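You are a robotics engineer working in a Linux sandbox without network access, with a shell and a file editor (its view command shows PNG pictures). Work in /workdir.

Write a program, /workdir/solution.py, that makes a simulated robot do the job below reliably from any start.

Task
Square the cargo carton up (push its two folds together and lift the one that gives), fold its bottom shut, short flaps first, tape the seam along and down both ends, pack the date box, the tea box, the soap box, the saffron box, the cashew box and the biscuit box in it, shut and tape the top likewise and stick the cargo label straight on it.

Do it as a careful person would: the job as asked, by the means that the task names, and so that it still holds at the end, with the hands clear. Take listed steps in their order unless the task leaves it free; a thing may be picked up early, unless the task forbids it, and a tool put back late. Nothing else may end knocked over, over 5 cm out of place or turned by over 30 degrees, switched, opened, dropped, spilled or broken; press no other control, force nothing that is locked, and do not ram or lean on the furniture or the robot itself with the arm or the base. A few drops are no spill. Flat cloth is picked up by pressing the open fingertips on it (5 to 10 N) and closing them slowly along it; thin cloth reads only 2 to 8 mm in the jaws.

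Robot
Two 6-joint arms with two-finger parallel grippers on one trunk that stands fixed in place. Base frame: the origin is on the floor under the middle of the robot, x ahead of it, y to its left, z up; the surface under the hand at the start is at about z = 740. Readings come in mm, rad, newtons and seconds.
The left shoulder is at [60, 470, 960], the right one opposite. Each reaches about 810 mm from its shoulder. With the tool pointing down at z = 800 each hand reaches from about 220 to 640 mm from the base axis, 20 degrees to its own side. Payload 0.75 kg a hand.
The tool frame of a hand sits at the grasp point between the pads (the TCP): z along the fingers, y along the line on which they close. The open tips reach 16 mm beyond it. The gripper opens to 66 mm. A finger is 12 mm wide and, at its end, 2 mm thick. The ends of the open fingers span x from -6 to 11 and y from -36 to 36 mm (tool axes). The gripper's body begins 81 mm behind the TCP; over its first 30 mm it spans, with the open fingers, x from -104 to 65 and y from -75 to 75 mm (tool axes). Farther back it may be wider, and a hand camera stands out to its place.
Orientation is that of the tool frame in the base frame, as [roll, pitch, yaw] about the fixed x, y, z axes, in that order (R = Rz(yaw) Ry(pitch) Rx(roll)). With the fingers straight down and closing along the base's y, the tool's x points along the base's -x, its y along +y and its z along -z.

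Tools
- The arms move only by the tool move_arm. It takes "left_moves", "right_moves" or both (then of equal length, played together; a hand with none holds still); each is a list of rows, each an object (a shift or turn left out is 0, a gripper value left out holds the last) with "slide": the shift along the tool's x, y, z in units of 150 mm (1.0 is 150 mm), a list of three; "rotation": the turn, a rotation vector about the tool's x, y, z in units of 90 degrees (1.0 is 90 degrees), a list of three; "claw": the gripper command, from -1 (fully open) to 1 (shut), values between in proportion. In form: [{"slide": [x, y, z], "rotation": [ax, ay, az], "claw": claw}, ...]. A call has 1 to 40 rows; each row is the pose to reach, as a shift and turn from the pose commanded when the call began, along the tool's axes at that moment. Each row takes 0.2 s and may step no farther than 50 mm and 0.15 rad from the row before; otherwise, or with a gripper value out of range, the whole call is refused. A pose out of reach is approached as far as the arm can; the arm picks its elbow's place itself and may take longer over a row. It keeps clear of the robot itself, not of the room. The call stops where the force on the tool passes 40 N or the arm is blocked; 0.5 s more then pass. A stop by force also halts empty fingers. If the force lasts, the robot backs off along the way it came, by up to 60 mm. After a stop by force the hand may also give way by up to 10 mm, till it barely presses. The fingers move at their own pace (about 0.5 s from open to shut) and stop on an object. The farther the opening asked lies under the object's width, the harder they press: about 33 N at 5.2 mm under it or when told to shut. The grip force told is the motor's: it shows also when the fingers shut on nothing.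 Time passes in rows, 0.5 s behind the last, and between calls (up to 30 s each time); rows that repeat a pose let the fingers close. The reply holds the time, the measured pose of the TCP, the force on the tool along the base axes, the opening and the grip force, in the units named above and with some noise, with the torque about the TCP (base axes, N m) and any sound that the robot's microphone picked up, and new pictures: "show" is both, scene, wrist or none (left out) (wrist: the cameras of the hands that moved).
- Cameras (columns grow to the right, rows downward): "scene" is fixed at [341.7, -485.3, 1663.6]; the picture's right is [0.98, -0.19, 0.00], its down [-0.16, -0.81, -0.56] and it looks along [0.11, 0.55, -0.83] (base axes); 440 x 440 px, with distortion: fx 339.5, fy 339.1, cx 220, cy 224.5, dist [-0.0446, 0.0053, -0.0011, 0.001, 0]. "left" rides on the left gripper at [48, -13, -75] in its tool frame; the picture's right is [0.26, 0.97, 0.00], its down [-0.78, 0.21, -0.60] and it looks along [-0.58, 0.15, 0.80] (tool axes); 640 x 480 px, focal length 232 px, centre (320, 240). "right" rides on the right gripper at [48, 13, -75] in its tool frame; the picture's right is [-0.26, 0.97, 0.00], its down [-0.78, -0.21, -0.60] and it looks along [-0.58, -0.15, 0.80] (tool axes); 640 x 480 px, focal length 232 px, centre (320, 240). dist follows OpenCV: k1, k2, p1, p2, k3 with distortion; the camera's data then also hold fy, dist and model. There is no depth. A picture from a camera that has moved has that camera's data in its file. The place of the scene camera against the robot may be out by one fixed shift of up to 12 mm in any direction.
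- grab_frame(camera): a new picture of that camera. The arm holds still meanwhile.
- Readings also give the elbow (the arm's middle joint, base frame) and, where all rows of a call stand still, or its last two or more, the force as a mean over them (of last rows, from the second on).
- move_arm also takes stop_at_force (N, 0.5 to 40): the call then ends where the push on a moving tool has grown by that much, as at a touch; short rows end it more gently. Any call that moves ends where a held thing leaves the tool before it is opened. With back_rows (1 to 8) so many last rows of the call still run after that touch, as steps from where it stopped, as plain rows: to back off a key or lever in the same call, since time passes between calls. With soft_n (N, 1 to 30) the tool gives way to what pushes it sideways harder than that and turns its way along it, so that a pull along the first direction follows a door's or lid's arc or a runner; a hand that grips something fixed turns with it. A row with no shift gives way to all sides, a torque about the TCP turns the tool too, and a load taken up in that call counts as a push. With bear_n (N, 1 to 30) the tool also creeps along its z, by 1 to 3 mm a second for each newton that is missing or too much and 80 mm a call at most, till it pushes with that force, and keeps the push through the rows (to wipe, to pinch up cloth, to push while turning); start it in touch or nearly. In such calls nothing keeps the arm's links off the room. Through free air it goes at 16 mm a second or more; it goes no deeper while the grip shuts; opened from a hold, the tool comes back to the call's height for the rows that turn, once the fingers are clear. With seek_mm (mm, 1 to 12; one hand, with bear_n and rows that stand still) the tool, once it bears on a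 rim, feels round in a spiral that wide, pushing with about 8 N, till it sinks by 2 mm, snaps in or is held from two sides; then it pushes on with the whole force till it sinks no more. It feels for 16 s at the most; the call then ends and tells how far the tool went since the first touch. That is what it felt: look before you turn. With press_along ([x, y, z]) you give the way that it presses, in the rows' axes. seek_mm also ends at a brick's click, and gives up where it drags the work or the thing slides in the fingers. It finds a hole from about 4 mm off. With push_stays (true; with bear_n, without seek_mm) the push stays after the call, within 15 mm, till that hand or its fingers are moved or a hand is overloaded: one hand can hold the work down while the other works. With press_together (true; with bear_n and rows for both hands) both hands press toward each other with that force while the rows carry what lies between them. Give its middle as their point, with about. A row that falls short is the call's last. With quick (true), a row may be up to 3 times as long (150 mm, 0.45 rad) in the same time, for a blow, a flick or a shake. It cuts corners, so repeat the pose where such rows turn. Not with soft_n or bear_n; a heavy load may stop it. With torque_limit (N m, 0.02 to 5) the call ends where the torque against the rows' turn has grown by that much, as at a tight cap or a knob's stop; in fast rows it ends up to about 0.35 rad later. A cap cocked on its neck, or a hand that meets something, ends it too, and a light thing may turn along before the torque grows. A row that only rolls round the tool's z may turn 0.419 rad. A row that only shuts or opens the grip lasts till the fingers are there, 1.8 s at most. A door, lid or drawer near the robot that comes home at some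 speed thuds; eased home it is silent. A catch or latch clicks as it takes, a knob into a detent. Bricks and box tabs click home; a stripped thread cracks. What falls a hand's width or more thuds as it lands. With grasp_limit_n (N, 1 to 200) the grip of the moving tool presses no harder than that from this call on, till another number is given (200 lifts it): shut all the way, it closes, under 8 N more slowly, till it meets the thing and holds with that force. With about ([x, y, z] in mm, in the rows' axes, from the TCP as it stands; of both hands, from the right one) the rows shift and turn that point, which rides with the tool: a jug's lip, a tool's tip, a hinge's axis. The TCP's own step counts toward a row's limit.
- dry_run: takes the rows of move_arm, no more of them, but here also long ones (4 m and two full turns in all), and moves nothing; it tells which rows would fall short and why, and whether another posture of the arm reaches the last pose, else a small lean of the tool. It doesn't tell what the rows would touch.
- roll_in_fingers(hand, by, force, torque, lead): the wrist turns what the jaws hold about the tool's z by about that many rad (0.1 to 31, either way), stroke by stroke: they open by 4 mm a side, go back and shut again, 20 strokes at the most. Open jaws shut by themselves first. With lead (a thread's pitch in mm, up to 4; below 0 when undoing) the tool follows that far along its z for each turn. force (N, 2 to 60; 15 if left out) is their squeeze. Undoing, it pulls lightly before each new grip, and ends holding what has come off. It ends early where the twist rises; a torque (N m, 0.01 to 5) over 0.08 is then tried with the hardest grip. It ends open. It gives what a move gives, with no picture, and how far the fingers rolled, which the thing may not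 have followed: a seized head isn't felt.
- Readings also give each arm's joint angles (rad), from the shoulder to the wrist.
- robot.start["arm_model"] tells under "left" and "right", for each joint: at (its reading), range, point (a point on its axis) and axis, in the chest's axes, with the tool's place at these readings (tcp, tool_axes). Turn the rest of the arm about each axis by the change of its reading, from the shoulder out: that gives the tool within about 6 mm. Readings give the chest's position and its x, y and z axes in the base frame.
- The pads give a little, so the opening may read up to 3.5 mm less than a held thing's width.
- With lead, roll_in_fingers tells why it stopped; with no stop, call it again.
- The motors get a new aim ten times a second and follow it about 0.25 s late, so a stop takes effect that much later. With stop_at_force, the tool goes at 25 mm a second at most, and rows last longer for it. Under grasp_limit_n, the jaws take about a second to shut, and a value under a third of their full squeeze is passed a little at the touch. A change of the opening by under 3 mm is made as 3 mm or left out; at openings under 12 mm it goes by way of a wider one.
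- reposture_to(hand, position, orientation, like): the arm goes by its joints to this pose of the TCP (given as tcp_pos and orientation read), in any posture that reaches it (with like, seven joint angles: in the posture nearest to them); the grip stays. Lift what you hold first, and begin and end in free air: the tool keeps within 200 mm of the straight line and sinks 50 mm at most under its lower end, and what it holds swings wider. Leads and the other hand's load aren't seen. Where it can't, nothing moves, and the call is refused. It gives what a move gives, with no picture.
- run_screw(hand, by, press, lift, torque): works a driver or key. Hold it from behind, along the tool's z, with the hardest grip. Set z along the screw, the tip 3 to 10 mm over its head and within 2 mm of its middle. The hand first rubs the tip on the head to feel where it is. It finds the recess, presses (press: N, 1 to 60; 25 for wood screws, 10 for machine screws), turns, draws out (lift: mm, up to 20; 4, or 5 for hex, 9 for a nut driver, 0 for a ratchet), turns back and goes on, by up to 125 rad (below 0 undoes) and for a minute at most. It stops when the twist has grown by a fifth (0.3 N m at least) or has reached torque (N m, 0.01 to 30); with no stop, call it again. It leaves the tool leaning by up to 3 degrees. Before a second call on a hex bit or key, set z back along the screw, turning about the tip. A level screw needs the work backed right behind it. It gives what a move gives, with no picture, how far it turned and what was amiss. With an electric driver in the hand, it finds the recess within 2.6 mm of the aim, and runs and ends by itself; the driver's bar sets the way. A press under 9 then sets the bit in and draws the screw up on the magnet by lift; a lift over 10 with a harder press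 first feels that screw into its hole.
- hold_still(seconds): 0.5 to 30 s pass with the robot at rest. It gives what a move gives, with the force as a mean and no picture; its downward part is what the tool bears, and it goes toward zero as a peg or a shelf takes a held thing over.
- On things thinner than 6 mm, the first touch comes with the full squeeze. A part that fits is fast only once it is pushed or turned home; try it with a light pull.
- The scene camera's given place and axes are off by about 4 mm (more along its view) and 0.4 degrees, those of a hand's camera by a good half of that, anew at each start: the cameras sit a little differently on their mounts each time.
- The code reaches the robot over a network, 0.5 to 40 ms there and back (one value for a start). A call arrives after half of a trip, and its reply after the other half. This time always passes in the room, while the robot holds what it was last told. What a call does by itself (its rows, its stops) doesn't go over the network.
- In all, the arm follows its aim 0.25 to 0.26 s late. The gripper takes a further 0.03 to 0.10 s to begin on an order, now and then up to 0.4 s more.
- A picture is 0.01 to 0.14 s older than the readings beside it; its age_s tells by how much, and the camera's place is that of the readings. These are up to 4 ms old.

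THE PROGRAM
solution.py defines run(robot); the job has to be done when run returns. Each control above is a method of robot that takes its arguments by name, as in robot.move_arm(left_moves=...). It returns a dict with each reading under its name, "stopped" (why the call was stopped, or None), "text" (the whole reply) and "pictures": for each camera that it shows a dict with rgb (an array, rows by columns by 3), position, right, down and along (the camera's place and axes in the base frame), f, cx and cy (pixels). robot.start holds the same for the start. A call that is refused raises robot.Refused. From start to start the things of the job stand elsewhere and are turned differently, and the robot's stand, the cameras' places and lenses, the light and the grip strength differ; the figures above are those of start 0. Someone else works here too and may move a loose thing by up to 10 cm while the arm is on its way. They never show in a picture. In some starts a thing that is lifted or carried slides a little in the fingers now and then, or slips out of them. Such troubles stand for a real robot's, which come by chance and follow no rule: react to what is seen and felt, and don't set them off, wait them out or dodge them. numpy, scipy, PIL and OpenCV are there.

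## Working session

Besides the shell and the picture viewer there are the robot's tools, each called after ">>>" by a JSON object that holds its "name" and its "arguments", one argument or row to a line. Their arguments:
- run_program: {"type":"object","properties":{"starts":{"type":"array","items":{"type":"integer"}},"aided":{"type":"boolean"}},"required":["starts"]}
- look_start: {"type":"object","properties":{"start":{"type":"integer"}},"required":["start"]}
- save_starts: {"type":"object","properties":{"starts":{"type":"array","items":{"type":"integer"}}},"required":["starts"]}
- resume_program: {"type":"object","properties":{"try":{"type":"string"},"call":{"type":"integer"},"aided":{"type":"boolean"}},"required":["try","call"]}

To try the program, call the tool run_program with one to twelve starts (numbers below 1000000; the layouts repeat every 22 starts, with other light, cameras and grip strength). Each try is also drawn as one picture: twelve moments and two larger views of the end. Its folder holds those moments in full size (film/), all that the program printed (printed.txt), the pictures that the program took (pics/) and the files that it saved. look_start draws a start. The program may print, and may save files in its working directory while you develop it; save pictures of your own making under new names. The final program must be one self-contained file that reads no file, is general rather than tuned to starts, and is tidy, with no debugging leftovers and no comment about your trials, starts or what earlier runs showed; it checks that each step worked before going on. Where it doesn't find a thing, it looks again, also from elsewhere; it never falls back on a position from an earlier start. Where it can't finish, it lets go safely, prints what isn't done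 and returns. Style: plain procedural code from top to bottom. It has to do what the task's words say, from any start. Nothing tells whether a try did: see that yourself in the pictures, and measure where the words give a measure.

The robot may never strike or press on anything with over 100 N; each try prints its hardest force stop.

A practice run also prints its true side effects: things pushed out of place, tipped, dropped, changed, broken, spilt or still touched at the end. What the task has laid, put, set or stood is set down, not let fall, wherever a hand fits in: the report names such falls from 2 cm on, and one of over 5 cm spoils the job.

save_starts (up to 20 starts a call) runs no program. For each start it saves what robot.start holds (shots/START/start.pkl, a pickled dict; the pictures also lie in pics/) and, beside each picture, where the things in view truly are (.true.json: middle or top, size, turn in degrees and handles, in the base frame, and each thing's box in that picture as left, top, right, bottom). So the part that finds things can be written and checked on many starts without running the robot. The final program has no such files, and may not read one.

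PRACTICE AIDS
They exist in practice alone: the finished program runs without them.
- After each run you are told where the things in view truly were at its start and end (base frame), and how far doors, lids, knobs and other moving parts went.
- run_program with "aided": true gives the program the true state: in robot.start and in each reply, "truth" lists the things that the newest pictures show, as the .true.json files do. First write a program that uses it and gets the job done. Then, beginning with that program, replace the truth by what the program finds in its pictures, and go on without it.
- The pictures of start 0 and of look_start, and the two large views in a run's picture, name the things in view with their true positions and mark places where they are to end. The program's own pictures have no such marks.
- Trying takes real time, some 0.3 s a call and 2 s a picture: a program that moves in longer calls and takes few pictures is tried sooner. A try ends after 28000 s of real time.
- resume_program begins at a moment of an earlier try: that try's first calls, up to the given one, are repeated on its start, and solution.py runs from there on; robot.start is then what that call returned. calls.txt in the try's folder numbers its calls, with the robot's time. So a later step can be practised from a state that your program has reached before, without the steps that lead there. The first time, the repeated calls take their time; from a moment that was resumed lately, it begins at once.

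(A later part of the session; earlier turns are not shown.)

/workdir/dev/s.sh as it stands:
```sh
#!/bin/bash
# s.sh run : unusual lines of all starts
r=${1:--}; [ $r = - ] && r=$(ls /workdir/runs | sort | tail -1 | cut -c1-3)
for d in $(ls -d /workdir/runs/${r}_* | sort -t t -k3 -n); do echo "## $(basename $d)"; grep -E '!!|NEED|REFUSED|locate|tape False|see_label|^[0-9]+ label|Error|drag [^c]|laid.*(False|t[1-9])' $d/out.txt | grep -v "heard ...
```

>>> {"name": "run_program", "arguments": {
  "starts": [12,19,28,29,32,33,35,37,38,39,22,27],
  "aided": true
}}

```text
start 12: the program ran to its end; ended at 1041 s after 485 calls; force stops 0; side effects: none; picture: runs/088_start12/film.png
truly, at the start (base frame, mm): cargo carton middle [376.0, 77.0, 742.0], turned -76.0 degrees; date box middle [337.0, 308.0, 758.0], turned -19.0 degrees; cargo carton inside top [333.0, 66.0, 828.0], turned -76.0 degrees; tea box middle [338.0, 442.0, 760.0], turned -9.0 degrees; soap box middle [393.0, 540.0, 755.0], turned -132.0 degrees; saffron box middle [554.0, 480.0, 751.0], turned -97.0 degrees; cashew box middle [465.0, 319.0, 759.0], turned -86.0 degrees; biscuit box middle [614.0, 360.0, 757.0], turned 22.0 degrees; cargo label middle [321.0, -319.0, 815.0], turned -60.0 degrees; cargo carton front bottom flap middle [285.0, 53.0, 742.0], turned to 0.0 degrees (shut 90.0, open 0.0); cargo carton left bottom flap middle [280.0, 88.0, 749.0], turned to 0.0 degrees (shut 90.0, open 0.0); cargo carton left wall middle [367.0, 111.0, 749.0], turned to 2.0 degrees (shut 90.0, open 0.0); cargo carton back bottom flap middle [327.0, -111.0, 752.0], turned to 0.0 degrees (shut 90.0, open 0.0); cargo carton back wall middle [418.0, -88.0, 752.0], turned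 to 178.0 degrees (shut 90.0, open 0.0); cargo carton left top flap middle [454.0, 133.0, 749.0], turned to 0.0 degrees (shut 90.0, open 0.0); cargo carton front top flap middle [467.0, 100.0, 742.0], turned to 0.0 degrees (shut 90.0, open 0.0)
truly, at the end (base frame, mm): cargo label middle [386.0, -76.0, 845.0], turned 57.0 degrees; label feeder middle [343.0, -306.0, 777.0], turned -60.0 degrees; red tape gun middle [555.0, -412.0, 769.0], turned 106.0 degrees; cargo carton back wall middle [362.0, -114.0, 792.0], turned to 90.6 degrees (shut 90.0, open 0.0); cargo carton back top flap middle [385.0, -78.0, 843.0], turned to 90.3 degrees (shut 90.0, open 0.0); cargo carton right top flap middle [474.0, -83.0, 839.0], turned to 90.0 degrees (shut 90.0, open 0.0); cargo carton right wall middle [511.0, -106.0, 792.0], turned to 89.4 degrees (shut 90.0, open 0.0)
truly, parts that move: cargo carton front bottom flap turns from 90 (shut) to 0 (open) degrees: 0 at the start, -1.5 to 90.3 on the way, 90 at the end; cargo carton left bottom flap turns from 90 (shut) to 0 (open) degrees: 0 at the start, 0 to 114.8 on the way, 89.7 at the end; cargo carton left wall turns from 90 (shut) to 0 (open) degrees: 2 at the start, 2 to 135 on the way, 89.4 at the end; cargo carton back bottom flap turns from 90 (shut) to 0 (open) degrees: 0 at the start, -2.8 to 90.3 on the way, 90 at the end; cargo carton back wall turns from 90 (shut) to 0 (open) degrees: 178 at the start, 45 to 178 on the way, 90.6 at the end; cargo carton left top flap turns from 90 (shut) to 0 (open) degrees: 0 at the start, 0 to 112.6 on the way, 90 at the end; cargo carton front top flap turns from 90 (shut) to 0 (open) degrees: 0 at the start, 0 to 90.3 on the way, 90.2 at the end; cargo carton right wall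 turns from 90 (shut) to 0 (open) degrees: 2 at the start, 2 to 135 on the way, 89.4 at the end
The carton is packed, taped and labelled.

start 19: the program ran to its end; ended at 1043 s after 491 calls; force stops 0; side effects: none; picture: runs/088_start19/film.png
truly, at the start (base frame, mm): cargo carton middle [431.0, 49.0, 742.0], turned -86.0 degrees; date box middle [582.0, 430.0, 758.0], turned 165.0 degrees; cargo carton inside top [387.0, 46.0, 828.0], turned -86.0 degrees; tea box middle [388.0, 330.0, 760.0], turned 153.0 degrees; soap box middle [521.0, 283.0, 755.0], turned -1.0 degrees; saffron box middle [428.0, 425.0, 751.0], turned 74.0 degrees; cashew box middle [697.0, 258.0, 759.0], turned 9.0 degrees; biscuit box middle [639.0, 337.0, 757.0], turned 15.0 degrees; cargo label middle [377.0, -334.0, 815.0], turned -95.0 degrees; cargo carton front bottom flap middle [338.0, 42.0, 742.0], turned to 0.0 degrees (shut 90.0, open 0.0); cargo carton left bottom flap middle [339.0, 78.0, 749.0], turned to 0.0 degrees (shut 90.0, open 0.0); cargo carton back bottom flap middle [350.0, -127.0, 752.0], turned to 0.0 degrees (shut 90.0, open 0.0); cargo carton left wall middle [429.0, 84.0, 749.0], turned to 2.0 degrees (shut 90.0, open 0.0); cargo carton back wall middle [444.0, -120.0, 752.0], turned to 178.0 degrees (shut 90.0, open 0.0); cargo carton left top flap middle [518.0, 91.0, 749.0], turned to 0.0 degrees (shut 90.0, open 0.0); cargo carton front top flap middle [525.0, 56.0, 742.0], turned to 0.0 degrees (shut 90.0, open 0.0)
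truly, at the end (base frame, mm): cargo label middle [378.0, -85.0, 845.0], turned 57.0 degrees; label feeder middle [403.0, -336.0, 777.0], turned -95.0 degrees; cargo carton back wall middle [355.0, -124.0, 792.0], turned to 90.6 degrees (shut 90.0, open 0.0); cargo carton back top flap middle [379.0, -88.0, 843.0], turned to 90.2 degrees (shut 90.0, open 0.0); cargo carton right top flap middle [468.0, -94.0, 839.0], turned to 89.9 degrees (shut 90.0, open 0.0); red tape gun middle [650.0, -446.0, 769.0], turned 71.0 degrees; cargo carton right wall middle [504.0, -118.0, 792.0], turned to 89.4 degrees (shut 90.0, open 0.0)
truly, parts that move: cargo carton front bottom flap turns from 90 (shut) to 0 (open) degrees: 0 at the start, -1.5 to 90.3 on the way, 90 at the end; cargo carton left bottom flap turns from 90 (shut) to 0 (open) degrees: 0 at the start, 0 to 109.2 on the way, 89.7 at the end; cargo carton back bottom flap turns from 90 (shut) to 0 (open) degrees: 0 at the start, -2.6 to 90.3 on the way, 90 at the end; cargo carton left wall turns from 90 (shut) to 0 (open) degrees: 2 at the start, 2 to 135 on the way, 89.4 at the end; cargo carton back wall turns from 90 (shut) to 0 (open) degrees: 178 at the start, 45 to 178 on the way, 90.6 at the end; cargo carton left top flap turns from 90 (shut) to 0 (open) degrees: 0 at the start, 0 to 109.3 on the way, 89.9 at the end; cargo carton front top flap turns from 90 (shut) to 0 (open) degrees: 0 at the start, -0.4 to 90.3 on the way, 90.2 at the end; cargo carton right bottom flap turns from 90 (shut) to 0 (open) degrees: -0 at the start, -0 to 111.5 on the way, 89.7 at the end
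The carton is packed, taped and labelled.

start 28: the program ran to its end; ended at 982 s after 485 calls; force stops 0; side effects: none; picture: runs/088_start28/film.png
truly, at the start (base frame, mm): cargo carton middle [370.0, 135.0, 742.0], turned -90.0 degrees; date box middle [316.0, 339.0, 758.0], turned 102.0 degrees; cargo carton inside top [325.0, 135.0, 828.0], turned -90.0 degrees; tea box middle [427.0, 528.0, 760.0], turned 1.0 degrees; soap box middle [300.0, 471.0, 755.0], turned -113.0 degrees; saffron box middle [415.0, 425.0, 751.0], turned -153.0 degrees; cashew box middle [538.0, 314.0, 759.0], turned -122.0 degrees; biscuit box middle [564.0, 505.0, 757.0], turned -43.0 degrees; cargo label middle [270.0, -265.0, 815.0], turned -90.0 degrees; cargo carton back bottom flap middle [276.0, -35.0, 752.0], turned to 0.0 degrees (shut 90.0, open 0.0); cargo carton front bottom flap middle [276.0, 135.0, 742.0], turned to 0.0 degrees (shut 90.0, open 0.0); cargo carton back wall middle [370.0, -35.0, 752.0], turned to 178.0 degrees (shut 90.0, open 0.0); cargo carton left bottom flap middle [280.0, 170.0, 749.0], turned to 0.0 degrees (shut 90.0, open 0.0); cargo carton left wall middle [370.0, 170.0, 749.0], turned to 2.0 degrees (shut 90.0, open 0.0); cargo carton back top flap middle [464.0, -35.0, 752.0], turned to 0.0 degrees (shut 90.0, open 0.0); cargo carton front top flap middle [464.0, 135.0, 742.0], turned to 0.0 degrees (shut 90.0, open 0.0)
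truly, at the end (base frame, mm): cargo carton middle [446.0, 30.0, 792.0], turned -32.0 degrees; cargo label middle [270.0, -265.0, 815.0], turned -90.0 degrees; label feeder middle [296.0, -265.0, 777.0], turned -90.0 degrees; red tape gun middle [534.0, -372.0, 769.0], turned 93.0 degrees; cargo carton back wall middle [354.0, -117.0, 792.0], turned to 90.5 degrees (shut 90.0, open 0.0); cargo carton back top flap middle [378.0, -81.0, 843.0], turned to 90.2 degrees (shut 90.0, open 0.0)
truly, parts that move: cargo carton back bottom flap turns from 90 (shut) to 0 (open) degrees: 0 at the start, -2.6 to 90.3 on the way, 90 at the end; cargo carton front bottom flap turns from 90 (shut) to 0 (open) degrees: 0 at the start, -1.5 to 90.3 on the way, 90 at the end; cargo carton back wall turns from 90 (shut) to 0 (open) degrees: 178 at the start, 45 to 178 on the way, 90.5 at the end; cargo carton left bottom flap turns from 90 (shut) to 0 (open) degrees: 0 at the start, 0 to 112.7 on the way, 89.7 at the end; cargo carton left wall turns from 90 (shut) to 0 (open) degrees: 2 at the start, 2 to 105.5 on the way, 89.5 at the end; cargo carton back top flap turns from 90 (shut) to 0 (open) degrees: 0 at the start, -1.8 to 90.3 on the way, 90.2 at the end; cargo carton front top flap turns from 90 (shut) to 0 (open) degrees: 0 at the start, -1.3 to 90.3 on the way, 90.3 at the end; cargo carton left top flap turns from 90 (shut) to 0 (open) degrees: 0 at the start, 0 to 111.1 on the way, 90 at the end
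Stopped, as the tape gun is not back in its place. Not done: home, label.

start 29: the program ran to its end; ended at 1032 s after 469 calls; force stops 0; side effects: none; picture: runs/088_start29/film.png
truly, at the start (base frame, mm): cargo carton middle [370.0, 135.0, 742.0], turned -90.0 degrees; date box middle [290.0, 411.0, 758.0], turned -66.0 degrees; cargo carton inside top [325.0, 135.0, 828.0], turned -90.0 degrees; tea box middle [267.0, 519.0, 760.0], turned -13.0 degrees; soap box middle [424.0, 399.0, 755.0], turned 39.0 degrees; saffron box middle [404.0, 505.0, 751.0], turned 114.0 degrees; cashew box middle [531.0, 314.0, 759.0], turned 1.0 degrees; biscuit box middle [526.0, 511.0, 757.0], turned 32.0 degrees; cargo label middle [270.0, -265.0, 815.0], turned -90.0 degrees; cargo carton back bottom flap middle [276.0, -35.0, 752.0], turned to 0.0 degrees (shut 90.0, open 0.0); cargo carton back wall middle [370.0, -35.0, 752.0], turned to 178.0 degrees (shut 90.0, open 0.0); cargo carton front bottom flap middle [276.0, 135.0, 742.0], turned to 0.0 degrees (shut 90.0, open 0.0); cargo carton left bottom flap middle [280.0, 170.0, 749.0], turned to 0.0 degrees (shut 90.0, open 0.0); cargo carton back top flap middle [464.0, -35.0, 752.0], turned to 0.0 degrees (shut 90.0, open 0.0); cargo carton left wall middle [370.0, 170.0, 749.0], turned to 2.0 degrees (shut 90.0, open 0.0); cargo carton front top flap middle [464.0, 135.0, 742.0], turned to 0.0 degrees (shut 90.0, open 0.0)
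truly, at the end (base frame, mm): cargo carton middle [443.0, 39.0, 792.0], turned -33.0 degrees; cargo label middle [375.0, -67.0, 845.0], turned 58.0 degrees; label feeder middle [296.0, -265.0, 777.0], turned -90.0 degrees; red tape gun middle [521.0, -378.0, 769.0], turned 84.0 degrees; cargo carton back wall middle [350.0, -108.0, 792.0], turned to 90.5 degrees (shut 90.0, open 0.0); cargo carton back top flap middle [374.0, -71.0, 843.0], turned to 90.2 degrees (shut 90.0, open 0.0); cargo carton right top flap middle [463.0, -77.0, 839.0], turned to 90.0 degrees (shut 90.0, open 0.0)
truly, parts that move: cargo carton back bottom flap turns from 90 (shut) to 0 (open) degrees: 0 at the start, -2.5 to 90.3 on the way, 90 at the end; cargo carton back wall turns from 90 (shut) to 0 (open) degrees: 178 at the start, 45 to 178 on the way, 90.5 at the end; cargo carton front bottom flap turns from 90 (shut) to 0 (open) degrees: 0 at the start, -1.5 to 90.3 on the way, 90 at the end; cargo carton left bottom flap turns from 90 (shut) to 0 (open) degrees: 0 at the start, 0 to 109.1 on the way, 89.7 at the end; cargo carton back top flap turns from 90 (shut) to 0 (open) degrees: 0 at the start, -2.2 to 90.3 on the way, 90.2 at the end; cargo carton left wall turns from 90 (shut) to 0 (open) degrees: 2 at the start, 2 to 108.3 on the way, 89.5 at the end; cargo carton front top flap turns from 90 (shut) to 0 (open) degrees: 0 at the start, 0 to 90.3 on the way, 90.2 at the end; cargo carton left top flap turns from 90 (shut) to 0 (open) degrees: 0 at the start, 0 to 110.3 on the way, 90 at the end
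The carton is packed, taped and labelled.

start 32: the program ran to its end; ended at 959 s after 445 calls; force stops 0; side effects: none; picture: runs/088_start32/film.png
truly, at the start (base frame, mm): cargo carton middle [464.0, 135.0, 742.0], turned -81.0 degrees; date box middle [304.0, 358.0, 758.0], turned 167.0 degrees; cargo carton inside top [420.0, 127.0, 828.0], turned -81.0 degrees; tea box middle [302.0, 529.0, 760.0], turned 18.0 degrees; soap box middle [516.0, 559.0, 755.0], turned 137.0 degrees; saffron box middle [488.0, 324.0, 751.0], turned -160.0 degrees; cashew box middle [672.0, 368.0, 759.0], turned -86.0 degrees; biscuit box middle [462.0, 410.0, 757.0], turned -14.0 degrees; cargo label middle [356.0, -259.0, 815.0], turned -108.0 degrees; cargo carton front bottom flap middle [372.0, 119.0, 742.0], turned to 0.0 degrees (shut 90.0, open 0.0); cargo carton left bottom flap middle [370.0, 155.0, 749.0], turned to 0.0 degrees (shut 90.0, open 0.0); cargo carton back bottom flap middle [400.0, -48.0, 752.0], turned to 0.0 degrees (shut 90.0, open 0.0); cargo carton right bottom flap middle [410.0, -82.0, 745.0], turned to -0.0 degrees (shut 90.0, open 0.0); cargo carton left wall middle [459.0, 169.0, 749.0], turned to 2.0 degrees (shut 90.0, open 0.0); cargo carton back wall middle [492.0, -33.0, 752.0], turned to 178.0 degrees (shut 90.0, open 0.0); cargo carton right wall middle [498.0, -68.0, 745.0], turned to 2.0 degrees (shut 90.0, open 0.0)
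truly, at the end (base frame, mm): cargo carton middle [455.0, 33.0, 792.0], turned -34.0 degrees; cargo label middle [356.0, -259.0, 815.0], turned -108.0 degrees; label feeder middle [381.0, -267.0, 777.0], turned -108.0 degrees; red tape gun middle [554.0, -394.0, 769.0], turned 72.0 degrees; cargo carton back wall middle [360.0, -112.0, 792.0], turned to 90.5 degrees (shut 90.0, open 0.0); cargo carton back top flap middle [384.0, -76.0, 843.0], turned to 90.2 degrees (shut 90.0, open 0.0); cargo carton right top flap middle [473.0, -84.0, 839.0], turned to 90.0 degrees (shut 90.0, open 0.0)
truly, parts that move: cargo carton front bottom flap turns from 90 (shut) to 0 (open) degrees: 0 at the start, -1.5 to 90.3 on the way, 90 at the end; cargo carton left bottom flap turns from 90 (shut) to 0 (open) degrees: 0 at the start, 0 to 113 on the way, 89.7 at the end; cargo carton back bottom flap turns from 90 (shut) to 0 (open) degrees: 0 at the start, -2.6 to 90.3 on the way, 90 at the end; cargo carton right bottom flap turns from 90 (shut) to 0 (open) degrees: -0 at the start, -0 to 110.1 on the way, 89.7 at the end; cargo carton left wall turns from 90 (shut) to 0 (open) degrees: 2 at the start, 2 to 108.3 on the way, 89.5 at the end; cargo carton back wall turns from 90 (shut) to 0 (open) degrees: 178 at the start, 45 to 178 on the way, 90.5 at the end; cargo carton right wall turns from 90 (shut) to 0 (open) degrees: 2 at the start, 2 to 135 on the way, 89.5 at the end; cargo carton left top flap turns from 90 (shut) to 0 (open) degrees: 0 at the start, 0 to 112.7 on the way, 90 at the end
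Stopped, as a pose is out of the right arm's reach. Not done: home, label.

start 33: the program ran to its end; ended at 323 s after 158 calls; force stops 0; side effects: none; picture: runs/088_start33/film.png
truly, at the start (base frame, mm): cargo carton middle [311.0, 112.0, 742.0], turned -89.0 degrees; date box middle [289.0, 347.0, 758.0], turned -81.0 degrees; cargo carton inside top [266.0, 112.0, 828.0], turned -89.0 degrees; tea box middle [246.0, 534.0, 760.0], turned -135.0 degrees; soap box middle [415.0, 323.0, 755.0], turned -93.0 degrees; saffron box middle [369.0, 468.0, 751.0], turned -90.0 degrees; cashew box middle [502.0, 335.0, 759.0], turned 113.0 degrees; biscuit box middle [506.0, 547.0, 757.0], turned 141.0 degrees; cargo label middle [298.0, -289.0, 815.0], turned -72.0 degrees; cargo carton back wall middle [312.0, -58.0, 752.0], turned to 178.0 degrees (shut 90.0, open 0.0); cargo carton back bottom flap middle [218.0, -59.0, 752.0], turned to 0.0 degrees (shut 90.0, open 0.0); cargo carton back top flap middle [406.0, -57.0, 752.0], turned to 0.0 degrees (shut 90.0, open 0.0); cargo carton front bottom flap middle [217.0, 111.0, 742.0], turned to 0.0 degrees (shut 90.0, open 0.0); cargo carton left wall middle [310.0, 147.0, 749.0], turned to 2.0 degrees (shut 90.0, open 0.0); cargo carton left bottom flap middle [220.0, 147.0, 749.0], turned to 0.0 degrees (shut 90.0, open 0.0); cargo carton front top flap middle [405.0, 113.0, 742.0], turned to 0.0 degrees (shut 90.0, open 0.0)
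truly, at the end (base frame, mm): cargo carton middle [383.0, -100.0, 876.0], turned -33.0 degrees; date box middle [289.0, 347.0, 758.0], turned -81.0 degrees; cargo carton inside top [430.0, -28.0, 921.0], turned -33.0 degrees; tea box middle [246.0, 534.0, 760.0], turned -135.0 degrees; soap box middle [415.0, 323.0, 755.0], turned -93.0 degrees; saffron box middle [369.0, 468.0, 751.0], turned -90.0 degrees; cashew box middle [502.0, 335.0, 759.0], turned 113.0 degrees; biscuit box middle [506.0, 547.0, 757.0], turned 141.0 degrees; cargo label middle [298.0, -289.0, 815.0], turned -72.0 degrees; label feeder middle [323.0, -281.0, 777.0], turned -72.0 degrees; cargo carton front bottom flap middle [394.0, -82.0, 965.0], turned to 30.0 degrees (shut 90.0, open 0.0); red tape gun middle [612.0, -373.0, 769.0], turned 68.0 degrees; cargo carton right bottom flap middle [497.0, -70.0, 928.0], turned to 83.8 degrees (shut 90.0, open 0.0); cargo carton front top flap middle [383.0, -100.0, 783.0], turned to 0.9 degrees (shut 90.0, open 0.0); cargo carton left wall middle [328.0, 38.0, 876.0], turned to 89.2 degrees (shut 90.0, open 0.0); cargo carton left bottom flap middle [364.0, 14.0, 926.0], turned to 86.4 degrees (shut 90.0, open 0.0)
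truly, parts that move: cargo carton back wall turns from 90 (shut) to 0 (open) degrees: 178 at the start, 45 to 178 on the way, 90.8 at the end; cargo carton back bottom flap turns from 90 (shut) to 0 (open) degrees: 0 at the start, -2.7 to 33.7 on the way, 16.1 at the end; cargo carton back top flap turns from 90 (shut) to 0 (open) degrees: 0 at the start, -2.5 to 6.9 on the way, 1.6 at the end; cargo carton front bottom flap turns from 90 (shut) to 0 (open) degrees: 0 at the start, -1.5 to 57.4 on the way, 30 at the end; cargo carton left wall turns from 90 (shut) to 0 (open) degrees: 2 at the start, 2 to 135 on the way, 89.2 at the end; cargo carton left bottom flap turns from 90 (shut) to 0 (open) degrees: 0 at the start, 0 to 111.2 on the way, 86.4 at the end; cargo carton front top flap turns from 90 (shut) to 0 (open) degrees: 0 at the start, 0 to 0.9 on the way, 0.9 at the end; cargo carton left top flap turns from 90 (shut) to 0 (open) degrees: 0 at the start, 0 to 0 on the way, -0 at the end
Stopped, as the second long flap does not go down. Not done: shut1, tape1, flip, pack, slide, shut2, tape2, home, label.

start 35: the program ran to its end; ended at 1016 s after 474 calls; force stops 0; side effects: none; picture: runs/088_start35/film.png
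truly, at the start (base frame, mm): cargo carton middle [470.0, 135.0, 742.0], turned -90.0 degrees; date box middle [479.0, 538.0, 758.0], turned 166.0 degrees; cargo carton inside top [425.0, 135.0, 828.0], turned -90.0 degrees; tea box middle [357.0, 393.0, 760.0], turned 179.0 degrees; soap box middle [395.0, 310.0, 755.0], turned -21.0 degrees; saffron box middle [651.0, 513.0, 751.0], turned -160.0 degrees; cashew box middle [545.0, 437.0, 759.0], turned -111.0 degrees; biscuit box middle [653.0, 427.0, 757.0], turned 173.0 degrees; cargo label middle [370.0, -265.0, 815.0], turned -90.0 degrees; cargo carton back bottom flap middle [376.0, -35.0, 752.0], turned to 0.0 degrees (shut 90.0, open 0.0); cargo carton front bottom flap middle [376.0, 135.0, 742.0], turned to 0.0 degrees (shut 90.0, open 0.0); cargo carton back wall middle [470.0, -35.0, 752.0], turned to 178.0 degrees (shut 90.0, open 0.0); cargo carton left bottom flap middle [380.0, 170.0, 749.0], turned to 0.0 degrees (shut 90.0, open 0.0); cargo carton left wall middle [470.0, 170.0, 749.0], turned to 2.0 degrees (shut 90.0, open 0.0); label feeder middle [396.0, -265.0, 777.0], turned -90.0 degrees; cargo carton back top flap middle [564.0, -35.0, 752.0], turned to 0.0 degrees (shut 90.0, open 0.0)
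truly, at the end (base frame, mm): cargo carton middle [449.0, 29.0, 792.0], turned -31.0 degrees; cargo label middle [378.0, -76.0, 845.0], turned 60.0 degrees; label feeder middle [396.0, -265.0, 777.0], turned -90.0 degrees; cargo carton back wall middle [360.0, -120.0, 792.0], turned to 90.4 degrees (shut 90.0, open 0.0); cargo carton back top flap middle [382.0, -83.0, 843.0], turned to 90.3 degrees (shut 90.0, open 0.0); red tape gun middle [622.0, -375.0, 769.0], turned 81.0 degrees; cargo carton right top flap middle [471.0, -86.0, 839.0], turned to 90.0 degrees (shut 90.0, open 0.0)
truly, parts that move: cargo carton back bottom flap turns from 90 (shut) to 0 (open) degrees: 0 at the start, -2.7 to 90.3 on the way, 90 at the end; cargo carton front bottom flap turns from 90 (shut) to 0 (open) degrees: 0 at the start, -1.5 to 90.3 on the way, 90 at the end; cargo carton back wall turns from 90 (shut) to 0 (open) degrees: 178 at the start, 45 to 178 on the way, 90.4 at the end; cargo carton left bottom flap turns from 90 (shut) to 0 (open) degrees: 0 at the start, 0 to 112.2 on the way, 89.7 at the end; cargo carton left wall turns from 90 (shut) to 0 (open) degrees: 2 at the start, 2 to 107.5 on the way, 89.6 at the end; cargo carton back top flap turns from 90 (shut) to 0 (open) degrees: 0 at the start, -2 to 90.3 on the way, 90.3 at the end; cargo carton left top flap turns from 90 (shut) to 0 (open) degrees: 0 at the start, 0 to 118.5 on the way, 90 at the end; cargo carton front top flap turns from 90 (shut) to 0 (open) degrees: 0 at the start, 0 to 90.3 on the way, 90.2 at the end
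The carton is packed, taped and labelled.

start 37: the program ran to its end; ended at 1035 s after 478 calls; force stops 0; side effects: none; picture: runs/088_start37/film.png
truly, at the start (base frame, mm): cargo carton middle [370.0, 135.0, 742.0], turned -90.0 degrees; date box middle [543.0, 393.0, 758.0], turned -116.0 degrees; cargo carton inside top [325.0, 135.0, 828.0], turned -90.0 degrees; tea box middle [430.0, 392.0, 760.0], turned 12.0 degrees; soap box middle [392.0, 303.0, 755.0], turned -179.0 degrees; saffron box middle [273.0, 359.0, 751.0], turned 15.0 degrees; cashew box middle [484.0, 522.0, 759.0], turned -122.0 degrees; biscuit box middle [263.0, 542.0, 757.0], turned -77.0 degrees; cargo label middle [270.0, -265.0, 815.0], turned -90.0 degrees; cargo carton back bottom flap middle [276.0, -35.0, 752.0], turned to 0.0 degrees (shut 90.0, open 0.0); cargo carton back wall middle [370.0, -35.0, 752.0], turned to 178.0 degrees (shut 90.0, open 0.0); cargo carton front bottom flap middle [276.0, 135.0, 742.0], turned to 0.0 degrees (shut 90.0, open 0.0); cargo carton left bottom flap middle [280.0, 170.0, 749.0], turned to 0.0 degrees (shut 90.0, open 0.0); cargo carton left wall middle [370.0, 170.0, 749.0], turned to 2.0 degrees (shut 90.0, open 0.0); cargo carton back top flap middle [464.0, -35.0, 752.0], turned to 0.0 degrees (shut 90.0, open 0.0); cargo carton front top flap middle [464.0, 135.0, 742.0], turned to 0.0 degrees (shut 90.0, open 0.0)
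truly, at the end (base frame, mm): cargo carton middle [450.0, 26.0, 792.0], turned -34.0 degrees; cargo label middle [377.0, -78.0, 845.0], turned 57.0 degrees; label feeder middle [296.0, -265.0, 777.0], turned -90.0 degrees; red tape gun middle [525.0, -384.0, 769.0], turned 81.0 degrees; cargo carton back wall middle [354.0, -119.0, 792.0], turned to 90.6 degrees (shut 90.0, open 0.0); cargo carton back top flap middle [378.0, -83.0, 843.0], turned to 90.3 degrees (shut 90.0, open 0.0); cargo carton right top flap middle [467.0, -91.0, 839.0], turned to 90.0 degrees (shut 90.0, open 0.0); cargo carton right wall middle [503.0, -114.0, 792.0], turned to 89.4 degrees (shut 90.0, open 0.0)
truly, parts that move: cargo carton back bottom flap turns from 90 (shut) to 0 (open) degrees: 0 at the start, -2.6 to 90.3 on the way, 90 at the end; cargo carton back wall turns from 90 (shut) to 0 (open) degrees: 178 at the start, 45 to 178 on the way, 90.6 at the end; cargo carton front bottom flap turns from 90 (shut) to 0 (open) degrees: 0 at the start, -1.5 to 90.3 on the way, 90 at the end; cargo carton left bottom flap turns from 90 (shut) to 0 (open) degrees: 0 at the start, 0 to 110.6 on the way, 89.7 at the end; cargo carton left wall turns from 90 (shut) to 0 (open) degrees: 2 at the start, 2 to 135 on the way, 89.4 at the end; cargo carton back top flap turns from 90 (shut) to 0 (open) degrees: 0 at the start, -1.6 to 90.3 on the way, 90.3 at the end; cargo carton front top flap turns from 90 (shut) to 0 (open) degrees: 0 at the start, 0 to 90.3 on the way, 90.2 at the end; cargo carton left top flap turns from 90 (shut) to 0 (open) degrees: 0 at the start, 0 to 114.5 on the way, 90 at the end
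The carton is packed, taped and labelled.

start 38: the program ran to its end; ended at 975 s after 462 calls; force stops 0; side effects: none; picture: runs/088_start38/film.png
truly, at the start (base frame, mm): cargo carton middle [379.0, 94.0, 742.0], turned -62.0 degrees; date box middle [321.0, 297.0, 758.0], turned -12.0 degrees; cargo carton inside top [340.0, 73.0, 828.0], turned -62.0 degrees; tea box middle [330.0, 413.0, 760.0], turned -136.0 degrees; soap box middle [448.0, 299.0, 755.0], turned 9.0 degrees; saffron box middle [430.0, 470.0, 751.0], turned -7.0 degrees; cashew box middle [532.0, 422.0, 759.0], turned -59.0 degrees; biscuit box middle [701.0, 401.0, 757.0], turned -116.0 degrees; cargo label middle [303.0, -315.0, 815.0], turned -76.0 degrees; cargo carton front bottom flap middle [296.0, 50.0, 742.0], turned to 0.0 degrees (shut 90.0, open 0.0); cargo carton back bottom flap middle [377.0, -100.0, 752.0], turned to 0.0 degrees (shut 90.0, open 0.0); cargo carton left bottom flap middle [283.0, 82.0, 749.0], turned to 0.0 degrees (shut 90.0, open 0.0); cargo carton back wall middle [460.0, -55.0, 752.0], turned to 178.0 degrees (shut 90.0, open 0.0); cargo carton left wall middle [362.0, 125.0, 749.0], turned to 2.0 degrees (shut 90.0, open 0.0); cargo carton front top flap middle [461.0, 139.0, 742.0], turned to 0.0 degrees (shut 90.0, open 0.0); cargo carton back top flap middle [542.0, -10.0, 752.0], turned to 0.0 degrees (shut 90.0, open 0.0)
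truly, at the end (base frame, mm): cargo carton middle [432.0, 30.0, 792.0], turned -32.0 degrees; cargo label middle [303.0, -315.0, 815.0], turned -76.0 degrees; label feeder middle [328.0, -309.0, 777.0], turned -76.0 degrees; red tape gun middle [531.0, -388.0, 769.0], turned 72.0 degrees; cargo carton back wall middle [342.0, -119.0, 792.0], turned to 90.5 degrees (shut 90.0, open 0.0); cargo carton back top flap middle [364.0, -82.0, 843.0], turned to 90.2 degrees (shut 90.0, open 0.0)
truly, parts that move: cargo carton front bottom flap turns from 90 (shut) to 0 (open) degrees: 0 at the start, -1.5 to 90.3 on the way, 90 at the end; cargo carton back bottom flap turns from 90 (shut) to 0 (open) degrees: 0 at the start, -2.6 to 90.3 on the way, 90 at the end; cargo carton left bottom flap turns from 90 (shut) to 0 (open) degrees: 0 at the start, 0 to 111.3 on the way, 89.7 at the end; cargo carton back wall turns from 90 (shut) to 0 (open) degrees: 178 at the start, 45 to 178 on the way, 90.5 at the end; cargo carton left wall turns from 90 (shut) to 0 (open) degrees: 2 at the start, 2 to 108.1 on the way, 89.5 at the end; cargo carton front top flap turns from 90 (shut) to 0 (open) degrees: 0 at the start, -0.5 to 90.3 on the way, 90.3 at the end; cargo carton back top flap turns from 90 (shut) to 0 (open) degrees: 0 at the start, -2.3 to 90.3 on the way, 90.2 at the end; cargo carton left top flap turns from 90 (shut) to 0 (open) degrees: 0 at the start, 0 to 110.9 on the way, 90 at the end
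Stopped, as a pose is out of the right arm's reach. Not done: label.

start 39: the program ran to its end; ended at 1024 s after 484 calls; force stops 0; side effects: none; picture: runs/088_start39/film.png
truly, at the start (base frame, mm): cargo carton middle [470.0, 135.0, 742.0], turned -90.0 degrees; date box middle [499.0, 539.0, 758.0], turned 81.0 degrees; cargo carton inside top [425.0, 135.0, 828.0], turned -90.0 degrees; tea box middle [314.0, 501.0, 760.0], turned -101.0 degrees; soap box middle [408.0, 320.0, 755.0], turned 5.0 degrees; saffron box middle [636.0, 523.0, 751.0], turned 153.0 degrees; cashew box middle [503.0, 422.0, 759.0], turned 122.0 degrees; biscuit box middle [656.0, 339.0, 757.0], turned -107.0 degrees; cargo label middle [370.0, -265.0, 815.0], turned -90.0 degrees; cargo carton back bottom flap middle [376.0, -35.0, 752.0], turned to 0.0 degrees (shut 90.0, open 0.0); cargo carton front bottom flap middle [376.0, 135.0, 742.0], turned to 0.0 degrees (shut 90.0, open 0.0); cargo carton left bottom flap middle [380.0, 170.0, 749.0], turned to 0.0 degrees (shut 90.0, open 0.0); cargo carton back wall middle [470.0, -35.0, 752.0], turned to 178.0 degrees (shut 90.0, open 0.0); cargo carton left wall middle [470.0, 170.0, 749.0], turned to 2.0 degrees (shut 90.0, open 0.0); cargo carton back top flap middle [564.0, -35.0, 752.0], turned to 0.0 degrees (shut 90.0, open 0.0); label feeder middle [396.0, -265.0, 777.0], turned -90.0 degrees
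truly, at the end (base frame, mm): cargo label middle [371.0, -79.0, 845.0], turned 56.0 degrees; label feeder middle [396.0, -265.0, 777.0], turned -90.0 degrees; cargo carton back wall middle [351.0, -121.0, 792.0], turned to 90.5 degrees (shut 90.0, open 0.0); cargo carton back top flap middle [375.0, -85.0, 843.0], turned to 90.2 degrees (shut 90.0, open 0.0); cargo carton right top flap middle [464.0, -92.0, 839.0], turned to 90.0 degrees (shut 90.0, open 0.0); red tape gun middle [631.0, -379.0, 769.0], turned 85.0 degrees; cargo carton right wall middle [499.0, -116.0, 792.0], turned to 89.5 degrees (shut 90.0, open 0.0)
truly, parts that move: cargo carton back bottom flap turns from 90 (shut) to 0 (open) degrees: 0 at the start, -3 to 90.3 on the way, 90 at the end; cargo carton front bottom flap turns from 90 (shut) to 0 (open) degrees: 0 at the start, -1.5 to 90.3 on the way, 90 at the end; cargo carton left bottom flap turns from 90 (shut) to 0 (open) degrees: 0 at the start, 0 to 110.9 on the way, 89.7 at the end; cargo carton back wall turns from 90 (shut) to 0 (open) degrees: 178 at the start, 45 to 178 on the way, 90.5 at the end; cargo carton left wall turns from 90 (shut) to 0 (open) degrees: 2 at the start, 2 to 110.8 on the way, 89.5 at the end; cargo carton back top flap turns from 90 (shut) to 0 (open) degrees: 0 at the start, -2.4 to 90.3 on the way, 90.2 at the end; cargo carton left top flap turns from 90 (shut) to 0 (open) degrees: 0 at the start, 0 to 110.8 on the way, 90 at the end; cargo carton front top flap turns from 90 (shut) to 0 (open) degrees: 0 at the start, -3 to 90.3 on the way, 90.2 at the end
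The carton is packed, taped and labelled.

start 22: the program ran to its end; ended at 1023 s after 488 calls; force stops 0; side effects: none; picture: runs/088_start22/film.png
truly, at the start (base frame, mm): cargo carton middle [427.0, 107.0, 742.0], turned -73.0 degrees; date box middle [347.0, 339.0, 758.0], turned -76.0 degrees; cargo carton inside top [385.0, 94.0, 828.0], turned -73.0 degrees; tea box middle [352.0, 494.0, 760.0], turned -90.0 degrees; soap box middle [657.0, 161.0, 755.0], turned 98.0 degrees; saffron box middle [480.0, 331.0, 751.0], turned -47.0 degrees; cashew box middle [605.0, 279.0, 759.0], turned 175.0 degrees; biscuit box middle [533.0, 548.0, 757.0], turned 87.0 degrees; cargo label middle [360.0, -310.0, 815.0], turned -65.0 degrees; cargo carton back bottom flap middle [387.0, -82.0, 752.0], turned to 0.0 degrees (shut 90.0, open 0.0); cargo carton front bottom flap middle [338.0, 80.0, 742.0], turned to 0.0 degrees (shut 90.0, open 0.0); cargo carton left bottom flap middle [331.0, 115.0, 749.0], turned to 0.0 degrees (shut 90.0, open 0.0); cargo carton back wall middle [477.0, -55.0, 752.0], turned to 178.0 degrees (shut 90.0, open 0.0); cargo carton left wall middle [417.0, 141.0, 749.0], turned to 2.0 degrees (shut 90.0, open 0.0); cargo carton right wall middle [487.0, -89.0, 745.0], turned to 2.0 degrees (shut 90.0, open 0.0); cargo carton back top flap middle [567.0, -28.0, 752.0], turned to 0.0 degrees (shut 90.0, open 0.0)
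truly, at the end (base frame, mm): cargo label middle [378.0, -82.0, 845.0], turned 59.0 degrees; label feeder middle [383.0, -299.0, 777.0], turned -65.0 degrees; cargo carton back wall middle [356.0, -120.0, 792.0], turned to 90.5 degrees (shut 90.0, open 0.0); cargo carton back top flap middle [378.0, -83.0, 843.0], turned to 90.2 degrees (shut 90.0, open 0.0); cargo carton right top flap middle [467.0, -86.0, 839.0], turned to 90.0 degrees (shut 90.0, open 0.0); cargo carton right wall middle [504.0, -108.0, 792.0], turned to 89.5 degrees (shut 90.0, open 0.0)
truly, parts that move: cargo carton back bottom flap turns from 90 (shut) to 0 (open) degrees: 0 at the start, -2.5 to 90.3 on the way, 90 at the end; cargo carton front bottom flap turns from 90 (shut) to 0 (open) degrees: 0 at the start, -1.4 to 90.3 on the way, 90 at the end; cargo carton left bottom flap turns from 90 (shut) to 0 (open) degrees: 0 at the start, 0 to 116.1 on the way, 89.7 at the end; cargo carton back wall turns from 90 (shut) to 0 (open) degrees: 178 at the start, 45 to 178 on the way, 90.5 at the end; cargo carton left wall turns from 90 (shut) to 0 (open) degrees: 2 at the start, 2 to 109.5 on the way, 89.5 at the end; cargo carton right wall turns from 90 (shut) to 0 (open) degrees: 2 at the start, 2 to 135 on the way, 89.5 at the end; cargo carton back top flap turns from 90 (shut) to 0 (open) degrees: 0 at the start, -1.6 to 90.3 on the way, 90.2 at the end; cargo carton left top flap turns from 90 (shut) to 0 (open) degrees: 0 at the start, 0 to 114.1 on the way, 90 at the end
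The carton is packed, taped and labelled.

start 27: the program ran to its end; ended at 1059 s after 489 calls; force stops 0; side effects: none; picture: runs/088_start27/film.png
truly, at the start (base frame, mm): cargo carton middle [391.0, 111.0, 742.0], turned -79.0 degrees; date box middle [371.0, 381.0, 758.0], turned -1.0 degrees; cargo carton inside top [348.0, 103.0, 828.0], turned -79.0 degrees; tea box middle [385.0, 488.0, 760.0], turned -61.0 degrees; soap box middle [492.0, 331.0, 755.0], turned 116.0 degrees; saffron box middle [520.0, 480.0, 751.0], turned 95.0 degrees; cashew box middle [629.0, 329.0, 759.0], turned -159.0 degrees; biscuit box middle [660.0, 454.0, 757.0], turned 52.0 degrees; cargo label middle [411.0, -323.0, 815.0], turned -65.0 degrees; cargo carton front bottom flap middle [299.0, 93.0, 742.0], turned to 0.0 degrees (shut 90.0, open 0.0); cargo carton left bottom flap middle [296.0, 128.0, 749.0], turned to 0.0 degrees (shut 90.0, open 0.0); cargo carton back bottom flap middle [333.0, -74.0, 752.0], turned to 0.0 degrees (shut 90.0, open 0.0); cargo carton left wall middle [384.0, 146.0, 749.0], turned to 2.0 degrees (shut 90.0, open 0.0); cargo carton back wall middle [425.0, -55.0, 752.0], turned to 178.0 degrees (shut 90.0, open 0.0); cargo carton front top flap middle [483.0, 130.0, 742.0], turned to 0.0 degrees (shut 90.0, open 0.0); cargo carton left top flap middle [473.0, 163.0, 749.0], turned to 0.0 degrees (shut 90.0, open 0.0)
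truly, at the end (base frame, mm): cargo carton middle [442.0, 21.0, 792.0], turned -33.0 degrees; cargo label middle [373.0, -86.0, 845.0], turned 57.0 degrees; label feeder middle [434.0, -312.0, 777.0], turned -65.0 degrees; cargo carton back wall middle [348.0, -125.0, 792.0], turned to 90.6 degrees (shut 90.0, open 0.0); cargo carton back top flap middle [372.0, -89.0, 843.0], turned to 90.3 degrees (shut 90.0, open 0.0); cargo carton right top flap middle [461.0, -95.0, 839.0], turned to 90.0 degrees (shut 90.0, open 0.0); cargo carton right wall middle [497.0, -119.0, 792.0], turned to 89.4 degrees (shut 90.0, open 0.0)
truly, parts that move: cargo carton front bottom flap turns from 90 (shut) to 0 (open) degrees: 0 at the start, -1.5 to 90.3 on the way, 90 at the end; cargo carton left bottom flap turns from 90 (shut) to 0 (open) degrees: 0 at the start, 0 to 112.1 on the way, 89.7 at the end; cargo carton back bottom flap turns from 90 (shut) to 0 (open) degrees: 0 at the start, -2.6 to 90.3 on the way, 90 at the end; cargo carton left wall turns from 90 (shut) to 0 (open) degrees: 2 at the start, 2 to 104.2 on the way, 89.4 at the end; cargo carton back wall turns from 90 (shut) to 0 (open) degrees: 178 at the start, 45 to 178 on the way, 90.6 at the end; cargo carton front top flap turns from 90 (shut) to 0 (open) degrees: 0 at the start, 0 to 90.3 on the way, 90.2 at the end; cargo carton left top flap turns from 90 (shut) to 0 (open) degrees: 0 at the start, 0 to 116.2 on the way, 90 at the end; cargo carton back top flap turns from 90 (shut) to 0 (open) degrees: 0 at the start, -3.4 to 90.3 on the way, 90.3 at the end
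The carton is packed, taped and labelled.
```

```bash
cd /workdir; dev/s.sh 088 190
```

```text
## 088_start12
51 locate gun [ 585.1 -502.9  102.7] off inf err [-6.7  3.4 -0.3] calls 0
52 locate saffron [562.  473.6  83.1] off inf err [9.1 0.9 0.1] calls 0
159 locate gun [ 581.8 -504.7  102.6] off 4 err [-10.    1.6  -0.4] calls 2
205 locate gun [ 584.6 -503.6  103.6] off 3 err [-7.2  1.7 -0.4] calls 0
252 locate tea [342.4 439.  170.2] off 2 err [ 5.6  4.3 -0.8] calls 0
270 locate soap [398.5 535.   47.8] off 2 err [ 6.7  2.4 -0.2] calls 0
396 locate gun [ 582.3 -503.8  103.8] off 2 err [-9.6  1.6 -0.2] calls 2
443 locate gun [ 587.8 -503.7  105.3] off 6 err [-7.   0.7 -0.7] calls 0
461 see_label [-0.9  1.3  0.4] 0.88 cargo label [379.0, -76.0, 901.0] y58 t52 (0 ago)
483 label [-4. 42.  0.] y0.1 0 [844.0, 845.0] 0.95
## 088_start19
51 locate gun [ 653.  -530.8   81.3] off inf err [15.7  6.2  1.3] calls 0
122 !! shut_flaps/fold_second_long_flap:1291 stopped in row 1 (left hand): LEFT 
143 drag gun [ 653.  -530.8   81.3] [ 608.9 -525.5   61.3]
146 locate gun [ 647.4 -531.8   81.2] off 6 err [10.1  5.2  1.2] calls 0
152 locate gun [ 644.8 -530.6   79.9] off 41 err [9.5 6.5 0.9] calls 0
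152 drag gun [ 644.8 -530.6   79.9] [ 620.8 -524.2   59.9]
155 locate gun [ 643.1 -530.9   79.4] off 2 err [7.9 6.1 0.4] calls 0
161 locate gun [ 642.5 -529.5   71.3] off 25 err [9.3 5.5 0.3] calls 0
164 locate gun [ 642.4 -529.2   71.3] off 0 err [9.1 5.8 0.3] calls 0
210 locate gun [ 642.  -526.8   71.5] off 2 err [9.8 5.2 0.5] calls 0
278 locate soap [518.  290.8  -0.8] off 4 err [-1.3 -0.2  0.2] calls 2
315 locate cashew [690.4 268.1  10.2] off 9 err [-4.9  2.2  1.2] calls 0
403 locate gun [ 642.9 -526.8   71.7] off 1 err [10.7  5.3  0.7] calls 0
450 locate gun [ 644.5 -526.7   72.2] off 2 err [9.3 5.3 1.2] calls 0
468 see_label [-1.1  0.2  0. ] 0.95 cargo label [379.0, -93.0, 903.0] y57 t51 (0 ago)
489 label [ 6. 41.  0.] y-0.8 0 [844.0, 846.0] 0.95
## 088_start22
142 drag gun [ 747.2 -478.7   91.9] [ 622.9 -421.7   71.9]
151 locate gun [ 644.1 -432.    81.7] off 25 err [-3.5  2.  -0.3] calls 0
245 locate tea [358.5 486.7  91.1] off 9 err [-0.1 -5.2  1.1] calls 0
445 drag gun [ 640.1 -430.    82.3] [ 747.2 -478.7   91.9]
454 locate gun [ 738.6 -463.3   88.9] off 18 err [-4.   2.8 -0.1] calls 0
465 see_label [ 3.5 -0.9 -0.2] 0.95 cargo label [380.0, -87.0, 903.0] y59 t51 (0 ago)
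486 label [-2. 41.  0.] y0.5 0 [844.0, 845.0] 0.94
## 088_start27
51 locate gun [ 725.6 -434.6   82.5] off inf err [12.1 11.5  0.5] calls 0
51 locate label [ 420.9 -317.2   25.8] off inf err [8.4 0.8 0.8] calls 0
52 locate biscuit [656.9 464.4  52. ] off inf err [-4.6  5.5  0. ] calls 0
143 drag gun [ 725.6 -434.6   82.5] [ 623.3 -394.4   72.5]
146 locate gun [ 719.5 -438.2   83.8] off 7 err [6.  7.9 1.8] calls 0
152 locate gun [ 628.9 -405.1   77.6] off 13 err [6.3 8.  1.6] calls 0
155 locate gun [ 632.2 -408.1   76.8] off 5 err [9.7 5.  0.8] calls 0
200 locate gun [ 630.7 -411.6   77.2] off 4 err [9.2 5.5 1.2] calls 0
284 locate saffron [516.2 489.8  96.6] off 2 err [-5.3  4.9  1.6] calls 0
391 locate gun [ 631.4 -411.6   77.5] off 1 err [9.9 5.4 1.5] calls 0
438 locate gun [ 631.4 -414.1   77.6] off 2 err [9.9 5.  1.6] calls 0
446 drag gun [ 631.4 -414.1   77.6] [ 725.6 -434.6   82.5]
449 locate gun [ 628.  -412.2   78.4] off 4 err [6.5 6.9 2.4] calls 0
455 locate gun [ 709.7 -423.6   81.1] off 19 err [4.2 8.5 1.1] calls 0
465 see_label [-1.4 -0.6 -0.2] 0.95 cargo label [373.0, -87.0, 903.0] y56 t51 (0 ago)
487 label [-0. 44.  0.] y-0.6 0 [844.0, 845.0] 0.95
## 088_start28
148 !! tape_seam/take_gun:1397 stopped in row 2 (right hand): LEFT 
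154 locate gun [ 534.7 -464.7   82.1] off 8 err [-1.1  4.6  0.1] calls 0
318 locate biscuit [560.8 514.2 137.5] off 10 err [-6.9  9.4  0.5] calls 0
430 !! tape_seam/put_gun_down:1415 stopped in row 5 (right hand): LEFT 
435 locate gun [ 663.1 -494.6  105.7] off 135 err [-1.6  3.6  0.7] calls 0
443 drag gun [ 663.1 -494.6  105.7] [ 529.1 -460.6   80.1]
452 locate gun [ 586.3 -451.8  101.9] off 62 err [-0.5  5.4 -0.1] calls 0
452 drag gun [ 586.3 -451.8  101.9] [ 529.1 -460.6   80.1]
461 locate gun [ 585.2 -451.7  102. ] off 61 err [-0.6  4.5 -0. ] calls 0
461 drag gun [ 585.2 -451.7  102. ] [ 529.1 -460.6   80.1]
470 locate gun [ 583.1 -451.9  101.5] off 59 err [-0.7  5.3  0.5] calls 0
470 drag gun [ 583.1 -451.9  101.5] [ 529.1 -460.6   80.1]
479 locate gun [ 560.1 -459.7   93. ] off 34 err [0.4 5.6 0. ] calls 0
479 NEED return_gun/need:1856 the tape gun is not back in its place
## 088_start29
52 locate tea [284.9 516.  166. ] off inf err [ 7.3  2.3 -1. ] calls 0
52 locate soap [443.2 394.2  38.2] off inf err [ 8.5  0.5 -0.8] calls 0
52 locate saffron [421.9 500.4 113.7] off inf err [ 7.3  0.8 -0.3] calls 0
52 locate biscuit [545.6 505.1  32.5] off inf err [ 8.9 -0.6  0.5] calls 0
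144 locate gun [ 527.1 -469.9   79.4] off 4 err [-7.6  1.5 -0.6] calls 0
189 locate gun [ 529.9 -473.    81.6] off 5 err [-7.7  2.3 -0.4] calls 0
340 !! shut_flaps/fold_short_flaps/travel:465 None left hand OOR: row 15 (row 15: the arm can't take that pose from this posture; short by 4.0 mm and 0.017 rad)
381 locate gun [ 529.4 -473.    81.6] off 1 err [-8.2  2.3 -0.4] calls 0
426 locate gun [ 530.7 -476.4   82.9] off 4 err [-7.9  1.9 -1.1] calls 0
446 see_label [ 4.1  1.6 -1.1] 0.95 cargo label [377.0, -74.0, 903.0] y56 t51 (0 ago)
467 label [-1. 37.  0.] y1.1 0 [844.0, 846.0] 0.95
## 088_start32
129 drag gun [ 630.6 -476.2   99.6] [ 570.6 -456.2   99.6]
134 locate gun [ 630.  -477.1   99.8] off 1 err [-6.   1.1 -0.2] calls 2
141 locate gun [ 535.7 -480.1   70.4] off 51 err [-3.3  2.1 -0.6] calls 0
274 locate saffron [487.1 322.8  19.1] off 1 err [ 0.1  1.  -0.9] calls 2
428 locate gun [ 537.7 -489.4   71.9] off 6 err [-3.3  0.8 -0.1] calls 0
436 drag gun [ 537.7 -489.4   71.9] [ 630.6 -476.2   99.6]
439 locate gun [ 537.  -490.4 -107.4] off 179 err [-4.  -0.3  0.6] calls 0
439 drag gun [ 537.  -490.4 -107.4] [ 630.6 -476.2 -260.4]
439 NEED come_over/travel/need:1856 a pose is out of the right arm's reach
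## 088_start33
119 !! shut_flaps/trap_short_flaps:1284 stopped in row 13 (left hand): LEFT 
128 !! shut_flaps/fold_second_long_flap:1302 stopped in row 6 (left hand): LEFT 
129 !! shut_flaps/fold_second_long_flap:1302 stopped in row 4 (left hand): LEFT 
130 !! shut_flaps/fold_second_long_flap:1302 stopped in row 5 (left hand): LEFT 
138 !! shut_flaps/fold_second_long_flap:1300 stopped in row 5 (left hand): LEFT 
140 !! shut_flaps/fold_second_long_flap:1302 stopped in row 4 (left hand): LEFT 
141 !! shut_flaps/fold_second_long_flap:1302 stopped in row 4 (left hand): LEFT 
150 !! shut_flaps/fold_second_long_flap:1302 stopped in row 6 (left hand): LEFT 
152 NEED shut_flaps/fold_second_long_flap/need:1856 the second long flap does not go down
## 088_start35
51 locate gun [ 625.4 -459.    80. ] off inf err [ 6.2  5.8 -0. ] calls 0
144 locate gun [ 622.3 -464.3   80.3] off 6 err [3.1 0.5 0.3] calls 0
225 locate date [491.2 634.5 165.8] off 94 err [-2.   1.3 -0.2] calls 0
282 locate saffron [642.6 517.   19.7] off 7 err [-3.6  2.8 -0.3] calls 0
451 see_label [ 4.6 -2.3 -1.1] 0.95 cargo label [379.0, -79.0, 904.0] y58 t51 (0 ago)
472 label [ 6. 42.  0.] y0.9 0 [844.0, 845.0] 0.95
## 088_start37
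51 locate gun [ 532.9 -459.4   81.1] off inf err [9.8 5.9 1.1] calls 0
121 !! shut_flaps/trap_short_flaps:1284 stopped in row 12 (left hand): LEFT 
146 locate gun [ 530.8 -463.2   81.2] off 4 err [7.7 2.1 1.2] calls 0
318 locate biscuit [255.  448.4 101.8] off 98 err [-3.1  0.7 -0.2] calls 0
437 locate gun [ 533.5 -475.6   82.2] off 6 err [6.4 2.8 1.2] calls 0
455 see_label [ 3.1 -1.4 -0.4] 0.95 cargo label [376.0, -85.0, 902.0] y56 t51 (0 ago)
476 label [ 3. 43.  0.] y-0.0 0 [844.0, 845.0] 0.95
## 088_start38
51 locate gun [ 537.9 -470.5   71.1] off inf err [5.2 5.9 1.1] calls 0
318 locate biscuit [743.5 388.5  65.1] off 35 err [-5.2 -0.1 -0.9] calls 0
318 drag biscuit [743.5 388.5  65.1] [683.5 388.5  35.1]
321 locate biscuit [742.8 391.9  63.9] off 4 err [-5.9  3.3 -2.1] calls 0
327 locate biscuit [684.8 390.9  50. ] off 15 err [-6.9  2.3 -1. ] calls 0
456 NEED come_over/travel/need:1856 a pose is out of the right arm's reach
## 088_start39
204 locate gun [ 632.9 -467.4   82.6] off 7 err [0.2 2.8 0.6] calls 0
233 locate date [501.  548.4  81.5] off 4 err [-2.7  7.6  0.5] calls 0
323 locate biscuit [657.3 339.9  73.9] off 7 err [-3.5 -2.   0.9] calls 0
442 locate gun [ 644.7 -469.    85.2] off 12 err [0.  2.2 0.2] calls 0
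460 see_label [3.2 0.7 0.5] 0.95 cargo label [374.0, -84.0, 903.0] y56 t51 (0 ago)
482 label [ 7. 39.  0.] y-0.9 0 [844.0, 845.0] 0.95
```

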